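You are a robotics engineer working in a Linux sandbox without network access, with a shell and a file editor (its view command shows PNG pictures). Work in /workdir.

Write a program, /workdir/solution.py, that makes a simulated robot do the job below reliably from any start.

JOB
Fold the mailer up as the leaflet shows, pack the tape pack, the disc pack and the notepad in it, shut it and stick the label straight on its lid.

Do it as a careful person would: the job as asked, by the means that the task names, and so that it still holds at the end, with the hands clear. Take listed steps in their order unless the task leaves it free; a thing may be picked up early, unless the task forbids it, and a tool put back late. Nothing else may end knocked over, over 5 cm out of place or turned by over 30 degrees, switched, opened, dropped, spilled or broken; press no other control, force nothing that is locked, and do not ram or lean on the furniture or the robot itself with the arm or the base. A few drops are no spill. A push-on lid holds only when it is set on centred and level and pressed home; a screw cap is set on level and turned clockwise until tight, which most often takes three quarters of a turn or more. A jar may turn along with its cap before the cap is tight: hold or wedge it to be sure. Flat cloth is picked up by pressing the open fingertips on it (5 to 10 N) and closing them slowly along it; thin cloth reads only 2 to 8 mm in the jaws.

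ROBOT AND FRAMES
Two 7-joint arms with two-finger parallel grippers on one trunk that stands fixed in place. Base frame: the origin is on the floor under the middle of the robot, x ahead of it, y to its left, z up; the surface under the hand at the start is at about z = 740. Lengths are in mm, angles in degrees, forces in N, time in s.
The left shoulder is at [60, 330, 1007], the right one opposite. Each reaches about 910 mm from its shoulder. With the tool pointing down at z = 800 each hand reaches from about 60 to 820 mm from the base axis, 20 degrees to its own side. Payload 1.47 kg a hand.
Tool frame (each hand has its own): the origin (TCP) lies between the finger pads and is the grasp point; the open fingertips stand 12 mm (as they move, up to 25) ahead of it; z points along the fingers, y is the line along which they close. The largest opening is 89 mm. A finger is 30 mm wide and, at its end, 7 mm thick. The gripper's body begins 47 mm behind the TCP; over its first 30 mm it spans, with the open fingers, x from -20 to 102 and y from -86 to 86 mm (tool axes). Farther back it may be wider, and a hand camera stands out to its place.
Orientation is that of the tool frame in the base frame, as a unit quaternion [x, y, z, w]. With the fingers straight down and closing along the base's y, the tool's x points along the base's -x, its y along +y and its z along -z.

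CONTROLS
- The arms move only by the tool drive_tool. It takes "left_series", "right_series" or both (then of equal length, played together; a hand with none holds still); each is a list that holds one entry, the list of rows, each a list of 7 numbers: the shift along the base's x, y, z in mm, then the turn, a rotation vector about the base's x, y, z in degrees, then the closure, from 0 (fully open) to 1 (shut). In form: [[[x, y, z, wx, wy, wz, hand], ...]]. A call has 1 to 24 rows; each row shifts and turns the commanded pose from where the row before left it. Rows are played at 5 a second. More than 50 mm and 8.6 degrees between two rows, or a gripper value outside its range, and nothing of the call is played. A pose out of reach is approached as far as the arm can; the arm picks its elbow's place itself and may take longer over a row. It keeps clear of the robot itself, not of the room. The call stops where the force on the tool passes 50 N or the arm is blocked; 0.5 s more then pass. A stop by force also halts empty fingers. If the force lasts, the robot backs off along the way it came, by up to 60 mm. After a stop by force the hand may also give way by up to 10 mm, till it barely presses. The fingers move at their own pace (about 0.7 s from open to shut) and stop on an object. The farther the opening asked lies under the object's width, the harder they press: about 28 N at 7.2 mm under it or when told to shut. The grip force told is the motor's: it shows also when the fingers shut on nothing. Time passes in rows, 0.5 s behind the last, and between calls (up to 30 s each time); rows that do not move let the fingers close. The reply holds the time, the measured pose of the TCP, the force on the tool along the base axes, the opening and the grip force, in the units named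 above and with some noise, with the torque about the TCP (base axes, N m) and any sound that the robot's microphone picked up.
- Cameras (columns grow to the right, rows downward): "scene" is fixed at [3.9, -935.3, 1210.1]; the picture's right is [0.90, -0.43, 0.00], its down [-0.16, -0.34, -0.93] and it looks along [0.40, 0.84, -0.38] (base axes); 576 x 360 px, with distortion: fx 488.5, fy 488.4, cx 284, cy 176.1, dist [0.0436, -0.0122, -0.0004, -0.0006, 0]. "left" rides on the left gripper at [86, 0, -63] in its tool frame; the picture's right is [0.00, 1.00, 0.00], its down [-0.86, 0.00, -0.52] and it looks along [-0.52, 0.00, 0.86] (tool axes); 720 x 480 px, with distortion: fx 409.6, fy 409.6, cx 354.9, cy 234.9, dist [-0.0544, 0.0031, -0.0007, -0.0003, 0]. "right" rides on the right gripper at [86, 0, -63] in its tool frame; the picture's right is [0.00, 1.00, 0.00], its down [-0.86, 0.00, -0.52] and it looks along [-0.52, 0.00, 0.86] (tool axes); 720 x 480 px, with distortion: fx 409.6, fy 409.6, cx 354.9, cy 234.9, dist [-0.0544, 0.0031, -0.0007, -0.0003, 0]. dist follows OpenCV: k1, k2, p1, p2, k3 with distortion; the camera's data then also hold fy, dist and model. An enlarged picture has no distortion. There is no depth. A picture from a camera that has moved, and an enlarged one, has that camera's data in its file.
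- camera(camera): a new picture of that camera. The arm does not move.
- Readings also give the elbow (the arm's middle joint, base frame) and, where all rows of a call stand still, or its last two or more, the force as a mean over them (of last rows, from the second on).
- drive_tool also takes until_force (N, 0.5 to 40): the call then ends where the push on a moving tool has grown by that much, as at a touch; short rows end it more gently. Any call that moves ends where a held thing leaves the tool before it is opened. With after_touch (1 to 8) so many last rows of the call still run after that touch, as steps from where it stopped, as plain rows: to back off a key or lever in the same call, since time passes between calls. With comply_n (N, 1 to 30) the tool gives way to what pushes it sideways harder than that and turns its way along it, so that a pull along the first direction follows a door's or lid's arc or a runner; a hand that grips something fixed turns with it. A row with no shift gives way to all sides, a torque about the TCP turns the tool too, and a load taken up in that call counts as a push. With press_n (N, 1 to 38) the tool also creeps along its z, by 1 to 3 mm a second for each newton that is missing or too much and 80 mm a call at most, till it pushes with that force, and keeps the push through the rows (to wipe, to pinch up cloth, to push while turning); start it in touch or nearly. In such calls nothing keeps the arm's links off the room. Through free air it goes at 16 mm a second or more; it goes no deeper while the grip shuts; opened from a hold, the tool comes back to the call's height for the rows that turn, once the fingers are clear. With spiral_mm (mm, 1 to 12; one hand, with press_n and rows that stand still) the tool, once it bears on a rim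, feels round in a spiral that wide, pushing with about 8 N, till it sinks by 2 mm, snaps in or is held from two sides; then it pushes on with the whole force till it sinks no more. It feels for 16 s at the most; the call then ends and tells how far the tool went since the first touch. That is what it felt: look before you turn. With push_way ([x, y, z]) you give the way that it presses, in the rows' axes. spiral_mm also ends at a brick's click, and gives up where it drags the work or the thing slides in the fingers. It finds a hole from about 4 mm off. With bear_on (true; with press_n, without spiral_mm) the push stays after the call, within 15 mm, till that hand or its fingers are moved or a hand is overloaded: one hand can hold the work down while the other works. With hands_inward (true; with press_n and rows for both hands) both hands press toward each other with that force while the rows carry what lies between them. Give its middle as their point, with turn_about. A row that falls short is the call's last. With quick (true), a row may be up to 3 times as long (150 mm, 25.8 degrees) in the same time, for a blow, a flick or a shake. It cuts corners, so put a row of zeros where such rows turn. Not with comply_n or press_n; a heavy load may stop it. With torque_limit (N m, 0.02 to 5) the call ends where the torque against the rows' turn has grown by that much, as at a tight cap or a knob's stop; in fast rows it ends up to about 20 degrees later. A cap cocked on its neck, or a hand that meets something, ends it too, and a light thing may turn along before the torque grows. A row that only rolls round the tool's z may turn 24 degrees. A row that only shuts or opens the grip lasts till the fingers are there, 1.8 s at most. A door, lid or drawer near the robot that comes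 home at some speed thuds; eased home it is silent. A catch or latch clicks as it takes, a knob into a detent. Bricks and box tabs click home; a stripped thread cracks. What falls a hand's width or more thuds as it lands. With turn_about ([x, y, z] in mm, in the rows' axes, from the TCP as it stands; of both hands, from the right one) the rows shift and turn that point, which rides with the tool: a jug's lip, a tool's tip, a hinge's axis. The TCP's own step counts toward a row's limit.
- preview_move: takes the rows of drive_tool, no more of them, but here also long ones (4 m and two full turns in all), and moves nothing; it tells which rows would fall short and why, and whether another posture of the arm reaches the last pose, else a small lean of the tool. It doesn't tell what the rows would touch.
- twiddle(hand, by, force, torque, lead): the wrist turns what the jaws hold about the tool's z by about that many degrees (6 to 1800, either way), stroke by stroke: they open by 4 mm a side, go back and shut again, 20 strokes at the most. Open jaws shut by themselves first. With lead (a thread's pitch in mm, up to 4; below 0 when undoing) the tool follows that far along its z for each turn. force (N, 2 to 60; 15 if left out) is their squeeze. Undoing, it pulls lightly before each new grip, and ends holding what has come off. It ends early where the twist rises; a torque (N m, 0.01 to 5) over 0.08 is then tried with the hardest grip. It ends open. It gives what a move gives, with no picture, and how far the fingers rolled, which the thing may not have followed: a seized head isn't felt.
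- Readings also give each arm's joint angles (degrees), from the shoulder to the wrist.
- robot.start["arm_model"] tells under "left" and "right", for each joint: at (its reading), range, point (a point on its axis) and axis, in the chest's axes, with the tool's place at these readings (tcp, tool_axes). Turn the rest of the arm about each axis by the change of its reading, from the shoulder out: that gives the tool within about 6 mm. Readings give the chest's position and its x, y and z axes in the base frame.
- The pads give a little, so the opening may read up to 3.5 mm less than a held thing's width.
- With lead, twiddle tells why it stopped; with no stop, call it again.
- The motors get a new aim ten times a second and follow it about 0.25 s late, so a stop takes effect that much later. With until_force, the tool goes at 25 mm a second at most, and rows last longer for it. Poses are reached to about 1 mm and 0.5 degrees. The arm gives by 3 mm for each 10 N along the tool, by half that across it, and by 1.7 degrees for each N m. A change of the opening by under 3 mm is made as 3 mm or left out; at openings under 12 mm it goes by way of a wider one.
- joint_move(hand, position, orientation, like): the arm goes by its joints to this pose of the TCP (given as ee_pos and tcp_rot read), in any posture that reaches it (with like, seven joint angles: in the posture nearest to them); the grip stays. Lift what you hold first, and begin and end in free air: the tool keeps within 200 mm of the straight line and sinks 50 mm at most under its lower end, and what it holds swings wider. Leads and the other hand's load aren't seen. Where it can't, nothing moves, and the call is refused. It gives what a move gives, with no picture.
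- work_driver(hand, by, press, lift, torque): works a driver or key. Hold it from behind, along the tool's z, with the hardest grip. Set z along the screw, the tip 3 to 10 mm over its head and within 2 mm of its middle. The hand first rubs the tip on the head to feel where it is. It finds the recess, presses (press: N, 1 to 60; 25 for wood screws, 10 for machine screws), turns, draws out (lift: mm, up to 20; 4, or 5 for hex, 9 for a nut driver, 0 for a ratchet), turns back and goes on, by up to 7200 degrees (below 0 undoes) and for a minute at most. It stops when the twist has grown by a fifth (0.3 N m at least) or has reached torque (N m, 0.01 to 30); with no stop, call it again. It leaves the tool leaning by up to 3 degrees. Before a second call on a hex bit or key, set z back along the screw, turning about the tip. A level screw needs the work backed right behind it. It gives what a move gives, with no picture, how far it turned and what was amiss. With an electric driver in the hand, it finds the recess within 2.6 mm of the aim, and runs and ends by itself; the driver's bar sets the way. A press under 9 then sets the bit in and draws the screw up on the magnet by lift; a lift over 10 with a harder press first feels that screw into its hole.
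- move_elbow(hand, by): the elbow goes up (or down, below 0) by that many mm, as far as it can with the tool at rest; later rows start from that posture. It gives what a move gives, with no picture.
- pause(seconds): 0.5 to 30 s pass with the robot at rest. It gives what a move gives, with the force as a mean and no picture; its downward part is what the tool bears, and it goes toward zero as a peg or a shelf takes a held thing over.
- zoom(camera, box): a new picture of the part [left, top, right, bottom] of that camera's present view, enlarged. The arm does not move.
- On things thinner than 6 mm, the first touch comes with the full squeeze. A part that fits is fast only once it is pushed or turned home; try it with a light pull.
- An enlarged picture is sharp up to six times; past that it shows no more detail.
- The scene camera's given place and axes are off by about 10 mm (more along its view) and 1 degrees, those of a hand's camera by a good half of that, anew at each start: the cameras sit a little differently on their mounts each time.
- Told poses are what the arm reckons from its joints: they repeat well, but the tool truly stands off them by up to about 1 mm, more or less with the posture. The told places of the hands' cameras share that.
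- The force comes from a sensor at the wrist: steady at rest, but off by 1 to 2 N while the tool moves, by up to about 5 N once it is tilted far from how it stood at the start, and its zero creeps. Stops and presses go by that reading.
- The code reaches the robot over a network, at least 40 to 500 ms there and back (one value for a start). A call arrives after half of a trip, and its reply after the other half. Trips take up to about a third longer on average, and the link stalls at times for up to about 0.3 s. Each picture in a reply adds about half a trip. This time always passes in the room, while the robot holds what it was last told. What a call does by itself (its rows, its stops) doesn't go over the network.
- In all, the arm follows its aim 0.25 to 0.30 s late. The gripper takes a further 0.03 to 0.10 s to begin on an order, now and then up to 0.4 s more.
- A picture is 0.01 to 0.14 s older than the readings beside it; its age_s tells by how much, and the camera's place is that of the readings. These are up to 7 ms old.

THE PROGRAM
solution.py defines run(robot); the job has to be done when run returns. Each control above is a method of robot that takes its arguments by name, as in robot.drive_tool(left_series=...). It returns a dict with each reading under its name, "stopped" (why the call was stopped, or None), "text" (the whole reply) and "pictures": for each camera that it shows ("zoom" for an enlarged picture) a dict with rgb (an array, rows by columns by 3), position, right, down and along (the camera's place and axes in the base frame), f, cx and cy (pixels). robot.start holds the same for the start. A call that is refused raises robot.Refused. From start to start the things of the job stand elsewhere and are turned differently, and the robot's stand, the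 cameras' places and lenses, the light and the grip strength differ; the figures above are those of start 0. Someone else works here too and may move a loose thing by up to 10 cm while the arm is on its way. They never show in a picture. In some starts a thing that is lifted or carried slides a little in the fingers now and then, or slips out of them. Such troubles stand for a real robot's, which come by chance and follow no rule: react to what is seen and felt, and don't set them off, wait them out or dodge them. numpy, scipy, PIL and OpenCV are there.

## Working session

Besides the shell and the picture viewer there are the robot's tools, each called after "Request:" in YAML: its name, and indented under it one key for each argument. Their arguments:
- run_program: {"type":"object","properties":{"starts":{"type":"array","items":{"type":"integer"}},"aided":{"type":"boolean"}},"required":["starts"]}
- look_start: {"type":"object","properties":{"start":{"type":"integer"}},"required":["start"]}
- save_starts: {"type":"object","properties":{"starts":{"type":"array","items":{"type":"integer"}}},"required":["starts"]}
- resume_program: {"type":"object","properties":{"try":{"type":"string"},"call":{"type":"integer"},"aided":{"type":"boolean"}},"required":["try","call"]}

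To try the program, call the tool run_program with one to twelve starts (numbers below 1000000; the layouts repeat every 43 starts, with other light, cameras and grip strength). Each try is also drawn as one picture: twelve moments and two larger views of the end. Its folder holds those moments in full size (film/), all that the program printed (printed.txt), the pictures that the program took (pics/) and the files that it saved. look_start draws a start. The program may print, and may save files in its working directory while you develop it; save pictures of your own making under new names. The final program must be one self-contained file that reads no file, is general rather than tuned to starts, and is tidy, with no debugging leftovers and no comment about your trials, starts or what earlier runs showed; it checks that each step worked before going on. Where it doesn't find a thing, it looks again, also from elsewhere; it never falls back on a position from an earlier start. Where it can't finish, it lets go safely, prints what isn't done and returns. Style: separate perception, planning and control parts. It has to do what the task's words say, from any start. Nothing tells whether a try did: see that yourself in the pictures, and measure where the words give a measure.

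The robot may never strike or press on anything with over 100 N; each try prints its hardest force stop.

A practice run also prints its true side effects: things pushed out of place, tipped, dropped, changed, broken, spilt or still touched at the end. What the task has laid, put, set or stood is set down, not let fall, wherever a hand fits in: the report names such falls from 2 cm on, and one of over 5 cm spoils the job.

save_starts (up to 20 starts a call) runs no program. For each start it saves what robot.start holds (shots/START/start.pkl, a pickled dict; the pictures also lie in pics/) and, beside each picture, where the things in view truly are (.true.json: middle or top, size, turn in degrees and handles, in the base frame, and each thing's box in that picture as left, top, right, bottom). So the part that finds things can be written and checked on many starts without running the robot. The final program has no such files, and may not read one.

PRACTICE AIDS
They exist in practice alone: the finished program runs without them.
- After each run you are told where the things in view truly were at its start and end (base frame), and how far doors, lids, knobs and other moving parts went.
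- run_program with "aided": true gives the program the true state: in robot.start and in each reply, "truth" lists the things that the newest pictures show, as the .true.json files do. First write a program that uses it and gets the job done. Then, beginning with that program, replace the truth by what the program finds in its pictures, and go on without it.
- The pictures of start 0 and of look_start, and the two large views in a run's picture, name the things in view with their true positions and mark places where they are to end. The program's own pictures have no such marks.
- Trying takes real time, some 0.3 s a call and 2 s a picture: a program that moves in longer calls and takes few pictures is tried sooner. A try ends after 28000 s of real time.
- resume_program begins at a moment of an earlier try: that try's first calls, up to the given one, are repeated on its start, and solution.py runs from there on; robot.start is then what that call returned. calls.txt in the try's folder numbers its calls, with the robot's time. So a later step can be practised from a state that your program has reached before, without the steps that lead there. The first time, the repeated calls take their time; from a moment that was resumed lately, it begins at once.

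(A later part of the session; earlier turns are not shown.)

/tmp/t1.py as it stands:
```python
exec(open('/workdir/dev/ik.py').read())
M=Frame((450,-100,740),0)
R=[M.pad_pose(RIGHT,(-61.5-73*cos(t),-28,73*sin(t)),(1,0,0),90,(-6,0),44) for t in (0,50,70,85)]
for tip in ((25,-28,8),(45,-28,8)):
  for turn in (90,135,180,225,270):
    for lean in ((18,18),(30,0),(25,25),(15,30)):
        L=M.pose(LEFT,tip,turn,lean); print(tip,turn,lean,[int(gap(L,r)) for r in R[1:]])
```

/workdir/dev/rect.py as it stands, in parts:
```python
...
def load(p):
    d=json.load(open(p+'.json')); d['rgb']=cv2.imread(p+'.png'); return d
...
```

```bash
cd /workdir; cat dev/fake.py; cat dev/truth.py; python3 - <<'E'
import sys; sys.path.insert(0,'dev')
import json,glob
for n in range(43):
    T={}
    for f in glob.glob(f'shots/{n}/pics/*.true.json'):
        j=json.load(open(f)); j=j if isinstance(j,list) else j.get('things',j)
        for t in j: T[t['name']]=t
    print(n,' '.join('%s(%d,%d|%d)'%(k[:4],*T[k]['centre'][:2],T[k]['yaw']) for k in ('mailer','notepad','disc pack','tape pack','label') if k in T))
E
```

```text
"""kinematic dry run of the job: fake.py [layouts] ; prints posture problems per step"""
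import sys,glob,pickle; sys.path.insert(0,'/workdir/dev')
for _f in sorted(glob.glob('/workdir/src/*.py')): exec(open(_f).read())
import kin,truth as TR
np.set_printoptions(precision=0,suppress=True,linewidth=200)
class Fake:
    class Refused(Exception): pass
    def __init__(s,start):
        s.q={h:np.array(start[h+'_joint angles']) for h in SIDE}; s.cmd={h:kin.fk(h,s.q[h])[:2] for h in SIDE}; s.w={h:OPEN for h in SIDE}
        s.start={**s.read(),'arm_model':start['arm_model']}; s.bad={}; s.trace=False; s.rows=0
    def read(s,text=''):
        r=dict(text=text,stopped=None)
        for h in SIDE:
            p,R,_,_=kin.fk(h,s.q[h]); r.update({h+'_ee_pos':p,h+'_tcp_rot':Rotation.from_matrix(R).as_quat(),h+'_wrist_force':np.zeros(3),h+'_grip_width':s.w[h]+3,h+'_joint angles':s.q[h]})
        return r
    def who(s):
        f=sys._getframe(2)
        while not(isinstance(f.f_locals.get('self'),Work) or f.f_code.co_name in('take_stock','run1')) or f.f_code.co_name in('hover','hold_down','<listcomp>'): f=f.f_back
        return f.f_code.co_name[:14]
    def note(s,h,who,e=0,a=0):
        q=s.q[h]; p,R,ax,pt=kin.fk(h,q); lo,hi=kin.AM[h]['range'].T; m=np.minimum(q-lo,hi-q); el=pt[3]
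        P=np.array([p-R[:,2]*d for d in(0,80,160,247)]+[p+R@[100,0,-75]]); col=min(np.hypot(P[:,0]-60,abs(P[:,1])-330)+np.maximum(P[:,2]-1100,0))
        for k,v in(('miss',e+2*a-1.5),('lim%d'%(m.argmin()+1),6-m.min()-6*(m.argmin()==3 and q[3]>90)),('j6',-q[5]-8),('elbow',min(SIDE[h]*el[1]-400,1190-el[2])-(0 if h==LEFT else 150)),('col',130-col),('j4',q[3]-(177 if R[2,2]<-.8 else 168)),('j3',abs(q[2])-85)):
            if v>0: s.bad[who,h[0].upper(),k]=max(v,s.bad.get((who,h[0].upper(),k),0))
    def drive_tool(s,**k):
        who=s.who(); text=''
        for h in SIDE:
            for r in k.get(h+'_series',[[]])[0]:
                s.rows+=1; p,R=s.cmd[h]; n=2 if np.linalg.norm(r[:3])>12 or np.linalg.norm(r[3:6])>3 else 1
                for _ in range(n):
                    p=p+np.array(r[:3])/n; R=cv2.Rodrigues(np.radians(r[3:6])/n)[0]@R; s.q[h],e,a,_=kin.solve(h,s.q[h],p,R,{})
                s.cmd[h]=p,R; s.w[h]=OPEN*(1-r[6]); s.note(h,who,e,a)
            if h+'_series' in k:
                s.cmd[h]=kin.fk(h,s.q[h])[:2]
                if s.trace: print(who,h[0],s.cmd[h][0],s.q[h],kin.fk(h,s.q[h])[3][3])
        return s.read()
    def joint_move(s,hand,position,orientation,like):
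        R=Rotation.from_quat(orientation).as_matrix(); q,e,a,_=kin.solve(hand,np.clip(like,*kin.AM[hand]['range'].T),np.array(position),R,{'n':40})
        if e+a>2: s.bad[s.who(),hand[0].upper(),'refused']=1; raise s.Refused
        A,B=s.cmd[hand][0],np.array(position); q0=s.q[hand]; who=s.who()+'*'
        for t in np.linspace(0,1,9)[1:-1]:
            s.q[hand]=q0+(q-q0)*t; P=kin.fk(hand,s.q[hand])[0]; s.note(hand,who)
            dev=np.linalg.norm(P-A-(B-A)*np.clip((P-A)@(B-A)/((B-A)@(B-A)+1),0,1)); sink=min(A[2],B[2])-P[2]
            for k,v,lim in(('sweep',dev,130),('sink',sink,25)):
                if v>lim: s.bad[who,hand[0].upper(),k]=max(v,s.bad.get((who,hand[0].upper(),k),0))
        s.q[hand]=q; s.cmd[hand]=np.array(position),R; s.note(hand,who)
        if s.trace: print(s.who()+'*',hand[0],s.cmd[hand][0],q,kin.fk(hand,q)[3][3])
        return s.read()
    def move_elbow(s,hand,by): return s.read()
    def pause(s,seconds): return s.read()
class Blind(Eyes):
    def view(s,hand,pose=None):
        if pose: s.arms.travel(hand,pose)
        return type('V',(),dict(hand=hand))()
    def fit_mailer(s,view,free=(),headings=()):
        f=dict(s.mailer.folds)
        if sys._getframe(2).f_code.co_name=='push_away' and sys._getframe(1).f_code.co_name=='check_mailer': s.mailer.frame=Frame(s.mailer.frame.point(sys._getframe(2).f_locals['lacking'],0,0),s.mailer.frame.heading)
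        if 'back' in free and f['back']<88: f['back']=73 if 'right back ear' in f else 81
        if f.get('lid')==86: f['lid']=91
        return Mailer(s.mailer.frame,f,1)
    def spot(s,view,thing,near,radius,floors):
        s.places[thing.name]=Frame(s.true[thing.name].origin,s.true[thing.name].heading) if floors[0]!=75 or radius!=60 else Frame(near,s.mailer.frame.heading-90); return s.places[thing.name]
    def confirm(s,view,thing,*r): return s.places[thing.name]
    def glimpse(s,view,thing,frame,*r): return frame
def run1(n,trace=False,edit=None):
    global find_blank,fit_outline,taken_places
    T=TR.truth(n); m=T['mailer']; M=Mailer(Frame((*m['centre'][:2],740),m['yaw']+90),{},1)
    find_blank=lambda v:M; fit_outline=lambda *a,**k:(M,{h:0 for h in SIDE})
    b=T.get('goods board') or dict(centre=[m['centre'][0]+30,m['centre'][1]+360,744],yaw=90,size=[170,320,8])
    def taken_places(views,frame,half,pitch):
        im=np.zeros((2*half+1,)*2,np.uint8); lx=m['centre'][0]+400
        for P in(TR.corners(b),np.array([(lx,m['centre'][1]+200),(lx,m['centre'][1]-200),(lx+150,m['centre'][1]-200),(lx+150,m['centre'][1]+200)])): cv2.fillConvexPoly(im,((P-frame.origin[:2])/pitch+half).astype(np.int32),1)
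        return im>0
    r=Fake(pickle.load(open(f'/workdir/shots/{n}/start.pkl','rb'))); a=Arms(r); a.clicks=99; e=Blind(a); r.trace=trace
    e.true={t.name:Frame(top_of(t,T[t.name]['centre'] if t.name in T else np.array(b['centre'])+(100*k-100,0,0),8),T[t.name]['yaw'] if t.name in T else 90) for k,t in enumerate(GOODS)}
    e.true['label']=Frame(T['label']['centre'],T['label']['yaw']); places=[]
    if edit: edit(e)
    try:
        for step in sum(job(a,e,take_stock(a,e)),()):
            step(); p='%.0f,%.0f,%.0f'%(*e.mailer.frame.origin[:2],e.mailer.frame.heading)
            if p not in places: places.append(p)
    except Failure as f: places.append(str(f))
    return n,' '.join(places),r.bad,r.rows
import os; exec(os.environ.get('SET',''))
if __name__=='__main__':
    from multiprocessing import Pool
    ns=[int(x) for x in sys.argv[1:] if x!='t'] or range(43)
    res=[run1(ns[0],True)] if 't' in sys.argv else Pool(2).map(run1,ns,1); S={}
    for n,p,bad,rows in res:
        if len(res)<8: print(n,p,rows)
        for k,v in bad.items(): S.setdefault(k,[]).append((v,n))
    for k,v in sorted(S.items()): print(*k,len(v),' '.join('%d:%.0f'%(n,x) for x,n in sorted(v)[::-1][:7]))
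    pickle.dump(res,open('/workdir/v/fake.pkl','wb'))
import json,numpy as np
def truth(s):
    T={}
    for c in ['scene','left','right']:
        for t in json.load(open(f'/workdir/shots/{s}/pics/000_{c}.true.json'))['things']: T[t['name']]=t
    return T
def corners(t,size=None):
    size=size or t['size']; a=np.radians(t['yaw']);u=np.array([np.cos(a),np.sin(a)])*size[0]/2;v=np.array([-np.sin(a),np.cos(a)])*size[1]/2;c=np.array(t['centre'][:2])
    return np.array([c+u+v,c+u-v,c-u-v,c-u+v])
0 mail(384,-91|-123) note(473,293|-82) disc(373,288|-91) tape(273,282|-84) labe(271,-452|-115)
1 mail(487,-132|-102) note(454,231|97) disc(554,234|88) tape(653,237|95) labe(397,-486|-72)
2 mail(331,-155|-100) note(463,242|-82) disc(363,236|-91) tape(263,231|-84) labe(366,-468|-107)
3 mail(389,-164|-60) note(502,234|-86) disc(402,235|-95) tape(302,236|-88) labe(345,-534|-73)
4 mail(543,-29|-111) note(478,489|8) disc(484,389|-1) tape(490,289|6) labe(501,-437|-70)
5 mail(486,-121|-93) note(620,277|-89) disc(520,284|-98) tape(420,291|-91) labe(393,-451|-116)
6 mail(386,-85|-103) note(519,289|-85) disc(419,290|-94) tape(319,290|-87) labe(377,-443|-102)
7 mail(559,-56|-82) note(696,283|-88) disc(596,288|-97) tape(496,293|-90) labe(534,-423|-109)
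8 mail(474,-205|-100) note(576,170|-87) disc(476,174|-96) tape(376,179|-89) labe(425,-569|-102)
9 mail(345,-67|-99) note(486,334|-86) disc(386,336|-95) tape(286,337|-88) labe(335,-440|-64)
10 mail(461,-155|-94) note(540,195|-85) disc(440,195|-94) tape(340,195|-87) labe(443,-549|-86)
11 mail(356,-39|-116) note(491,344|-82) disc(392,339|-91) tape(292,335|-84) labe(258,-399|-98)
12 mail(359,-32|-70) note(550,349|-85) disc(450,350|-94) tape(350,350|-87) labe(441,-392|-106)
13 mail(348,-174|-85) note(562,182|-87) disc(462,186|-96) tape(362,190|-89) labe(347,-544|-127)
14 mail(440,-104|-134) note(487,247|-83) disc(388,243|-92) tape(288,239|-85) labe(404,-469|-120)
15 mail(517,-209|-68) note(590,193|-82) disc(490,188|-91) tape(390,183|-84) labe(453,-561|-113)
16 mail(349,-86|-66) note(482,255|-85) disc(382,254|-94) tape(282,253|-87) labe(263,-345|-105)
17 mail(518,-71|-120) note(562,295|-85) disc(462,295|-94) tape(362,295|-87) labe(473,-413|-83)
18 mail(511,-35|-103) note(652,344|-84) disc(552,343|-93) tape(452,342|-86) labe(512,-397|-74)
19 mail(509,-59|-111) note(635,328|-88) disc(535,333|-97) tape(435,338|-90) labe(539,-392|-84)
20 mail(407,-138|-62) note(518,236|-87) disc(418,239|-96) tape(318,242|-89) labe(434,-459|-83)
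21 mail(462,-11|-62) note(673,338|-85) disc(573,338|-94) tape(473,339|-87) labe(381,-377|-86)
22 mail(567,-62|-122) note(483,331|98) disc(583,337|89) tape(683,342|96) labe(479,-413|-61)
23 mail(470,-27|-61) note(567,344|-80) disc(468,336|-89) tape(368,327|-82) labe(383,-402|-81)
24 mail(395,-53|-80) note(555,290|-84) disc(455,289|-93) tape(355,287|-86) labe(408,-418|-90)
25 mail(398,-43|-107) note(520,336|-83) disc(420,333|-92) tape(320,330|-85) labe(369,-386|-102)
26 mail(346,-105|-100) note(506,294|-82) disc(406,290|-91) tape(306,285|-84) labe(356,-460|-87)
27 mail(374,-43|-83) note(505,341|-84) disc(405,340|-93) tape(305,338|-86) labe(342,-416|-77)
28 mail(394,-74|-119) note(523,289|-85) disc(423,289|-94) tape(323,288|-87) labe(345,-400|-110)
29 mail(351,-157|-58) note(514,243|-84) disc(414,241|-93) tape(314,238|-86) labe(306,-452|-115)
30 mail(459,-111|-82) note(602,245|-85) disc(502,244|-94) tape(402,243|-87) labe(359,-534|-64)
31 mail(484,-40|-88) note(593,326|-89) disc(493,332|-98) tape(394,339|-91) labe(353,-404|-123)
32 mail(436,-67|-66) note(545,340|-85) disc(445,340|-94) tape(345,339|-87) labe(331,-408|-58)
33 mail(424,-73|-128) note(447,295|92) disc(547,289|83) tape(647,283|90) labe(368,-459|-114)
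34 mail(400,-21|-79) note(511,326|-90) disc(412,336|-99) tape(312,345|-92) labe(294,-399|-93)
35 mail(449,-31|-54) note(560,311|-92) disc(460,324|-101) tape(361,337|-94) labe(312,-352|-105)
36 mail(461,4|-97) note(566,372|-82) disc(466,368|-91) tape(366,364|-84) labe(422,-345|-122)
37 mail(367,-143|-83) note(473,233|-83) disc(373,230|-92) tape(273,227|-85) labe(309,-459|-100)
38 mail(388,-76|-58) note(485,283|-84) disc(385,281|-93) tape(285,280|-86) labe(279,-464|-125)
39 mail(363,7|-88) note(507,389|-83) disc(407,386|-92) tape(307,382|-85) labe(263,-344|-74)
40 mail(375,-20|-95) note(552,319|-92) disc(452,331|-101) tape(353,344|-94) labe(446,-373|-68)
41 mail(407,-55|-88) note(528,323|-91) disc(429,333|-100) tape(329,344|-93) labe(370,-405|-102)
42 mail(408,-129|-102) note(539,243|-83) disc(439,240|-92) tape(339,237|-85) labe(420,-492|-96)
```

```bash
cd /workdir; ls runs/060_start78 runs/059_start58 | head -60; grep -n -E "put|pick|pack_thing|lies|thud|left the" runs/060_start78/log.txt | sed -E 's/ E\([^)]*\)J\([^)]*\)//g' | cut -c1-220 | tail -50
```

```text
runs/059_start58:
calls.txt
ck_0.pkl
ck_1.pkl
ck_2.pkl
ck_3.pkl
ck_4.pkl
ck_5.pkl
ck_6.pkl
ck_7.pkl
dbg_01.png
film
film.png
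log.txt
look_005_take_stock.pkl
look_007_take_stock.pkl
look_010_take_stock.pkl
look_014_take_stock.pkl
look_018_take_stock.pkl
look_022_take_stock.pkl
look_025_take_stock.pkl
look_029_take_stock.pkl
look_033_take_stock.pkl
look_041_lift_front_w.pkl
look_043_lift_front_w.pkl
look_045_lift_front_w.pkl
look_067_take_up_fron.pkl
look_099_stand_up_wal.pkl
look_107_fold_ears.pkl
look_127_fold_right_e.pkl
look_135_fold_ears.pkl
look_162_fold_left_si.pkl
look_185_fold_right_s.pkl
look_215_fold_right_s.pkl
look_217_pick.pkl
look_220_pick.pkl
look_234_lies_inside.pkl
look_236_pick.pkl
look_239_pick.pkl
look_253_lies_inside.pkl
look_255_pick.pkl
look_258_pick.pkl
look_268_lies_inside.pkl
look_270_pick.pkl
look_274_pick.pkl
look_277_pick.pkl
look_290_lies_inside.pkl
look_293_crease_flap_.pkl
look_315_insist.pkl
look_318_crease_flap_.pkl
look_353_crease_flap_.pkl
look_363_tuck_in.pkl
look_370_insist.pkl
look_373_crease_flap_.pkl
pics
printed.txt
solution.py

runs/060_start78:
calls.txt
37:238 put L(-60,80,130)F(0,0,0)w60.0g0  
38:239 lies_inside L(-60,80,200)F(0,0,0)w59.6g0  
39:240 lies_inside L(-34,62,237)F(0,0,0)w78.0g0  
40:241 lies_inside L(-21,54,255)F(0,0,0)w86.8g0  
41:242 SPOT lies_inside disc pack (array([1.9, 1.3]), '-0.5')
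42:243 pick L(-104,377,188)F(0,0,0)w70.8g0  
43:244 SPOT pick tape pack (array([2. , 2.4]), '0.0')
44:245 pick L(-105,379,130)F(0,0,0)w68.0g0  
45:246 pick L(-105,379,46)F(0,0,0)w68.0g0  
47:248 pack_thing L(-105,379,46)F(0,0,0)w88.0g0  
48:249 pack_thing L(-105,380,112)F(0,0,0)w88.0g0  
49:250 pick L(-105,379,170)F(0,0,0)w88.0g0  
50:251 pick L(-105,379,180)F(0,0,0)w68.8g0  
51:252 SPOT pick tape pack (array([ 1. , -0.7]), '-1.0')
52:253 pick L(-49,375,130)F(0,0,1)w68.8g0  
53:254 pick L(-49,376,54)F(0,0,0)w68.8g0  
55:256 pick L(-47,372,39)F(0,0,0)w68.8g0  
56:257 pick L(-48,373,18)F(0,0,1)w68.8g0  
57:258 pick L(-48,373,18)F(0,0,0)w44.4g11  
58:259 pick L(-47,373,43)F(0,0,0)w44.4g11  
59:   >> 260 heard: thud | stopped in row 20 (left hand): the held thing left the tool; the commanded pose is now the measured one
60:260 put L(-55,166,130)F(0,0,0)w40.4g0  
61:261 pack_thing L(-56,165,130)F(0,0,0)w60.4g0  
62:262 pack_thing L(-56,166,193)F(0,0,1)w60.4g0  
63:263 lies_inside L(-55,165,200)F(0,0,1)w60.4g0  
64:264 lies_inside L(-21,54,255)F(0,0,1)w88.8g0  
65:265 SPOT lies_inside tape pack None
66:266 pack_thing L(-20,55,300)F(0,-1,0)w88.8g0  
67:267 pack_thing L(-52,152,300)F(0,0,0)w88.8g0  
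68:268 pack_thing L(-54,160,301)F(0,0,0)w88.8g0  
69:269 pack_thing L(-56,161,300)F(0,0,0)w88.8g0  
70:270 SPOT pack_thing tape pack (array([ 0.8, -0.1]), '-0.5')
71:271 pick L(-55,185,180)F(0,0,0)w70.8g0  
72:272 SPOT pick tape pack (array([2. , 1.1]), '-0.5')
73:273 pick L(-54,186,130)F(0,0,1)w70.8g0  
74:274 pick L(-55,186,45)F(0,0,0)w70.8g0  
76:276 pick L(-53,188,30)F(0,0,0)w70.8g0  
77:277 pick L(-53,188,10)F(0,0,0)w70.8g0  
78:278 pick L(-53,188,10)F(0,0,0)w44.4g11  
79:279 pick L(-53,187,35)F(0,0,0)w44.4g10  
80:280 put L(-32,0,116)F(0,0,0)w44.4g11  
81:281 put L(-15,0,49)F(0,0,0)w44.4g10  
82:282 put L(-16,0,41)F(0,0,1)w44.4g10  
83:283 put L(-16,0,41)F(0,0,0)w54.8g0  M(-2,-2,1) 0 t0
84:284 put L(-33,1,96)F(0,0,0)w54.8g0  
85:285 put L(-60,80,131)F(0,0,1)w54.8g0  
86:286 lies_inside L(-60,80,199)F(0,0,0)w54.8g0  
87:287 lies_inside L(-19,54,255)F(0,0,0)w88.8g0  
88:288 SPOT lies_inside tape pack (array([0.5, 0.5]), '-0.5')
149:   >> 347 stopped in row 3 (right hand): the held thing left the tool; the commanded pose is now the measured one
```

```bash
cd /workdir; python3 dev/t1.py
```

```text
058_start44 [ 3.8  1.4 -0.4 42.6 17.1  7.6] cost 20 0.03s 3.8433427103500604 PSE (array([1.6, 3. ]), '-1.5') el (array([-1.2,  0.3]), '0.0')
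059_start63 [-0.5  4.   3.5 28.7 12.1  7. ] cost 27 0.05s 5.792229298022829 SE (array([-6. , -0.2]), '1.5') el (array([-0. ,  1.4]), '0.0')
059_start65 [ 2.2 -1.   1.6 29.5  6.4 10.7] cost 28 0.05s 4.787052155404774 MPSE (array([0. , 4.5]), '0.0') el (array([-0.2,  0.1]), '0.0')
061_start4/ [-0.3 -0.   1.8 30.7  8.8  9.1] cost 25 0.04s 3.996141101150217 SE (array([-0.1,  1.5]), '2.0') el (array([-1.7, -0.2]), '0.5')
061_start72 [-2.2  1.9  2.  34.4  8.4  9. ] cost 26 0.04s 3.802289942609677 SE (array([-3. , -0.1]), '1.0') abel (array([0.2, 0.5]), '0.0')
061_start73 [-2.6 10.3  5.5 65.3 31.7  1.6] cost 18 0.05s 11.16942697371668 387 GLIMPSE None 406 GLIMPSE None
061_start79 [ 0.6  0.3  1.9 32.1 11.9  7.4] cost 21 0.04s 4.128930962434112 SE (array([-0.1,  1.5]), '2.0') l (array([ 1. , -0.6]), '-0.5')
```

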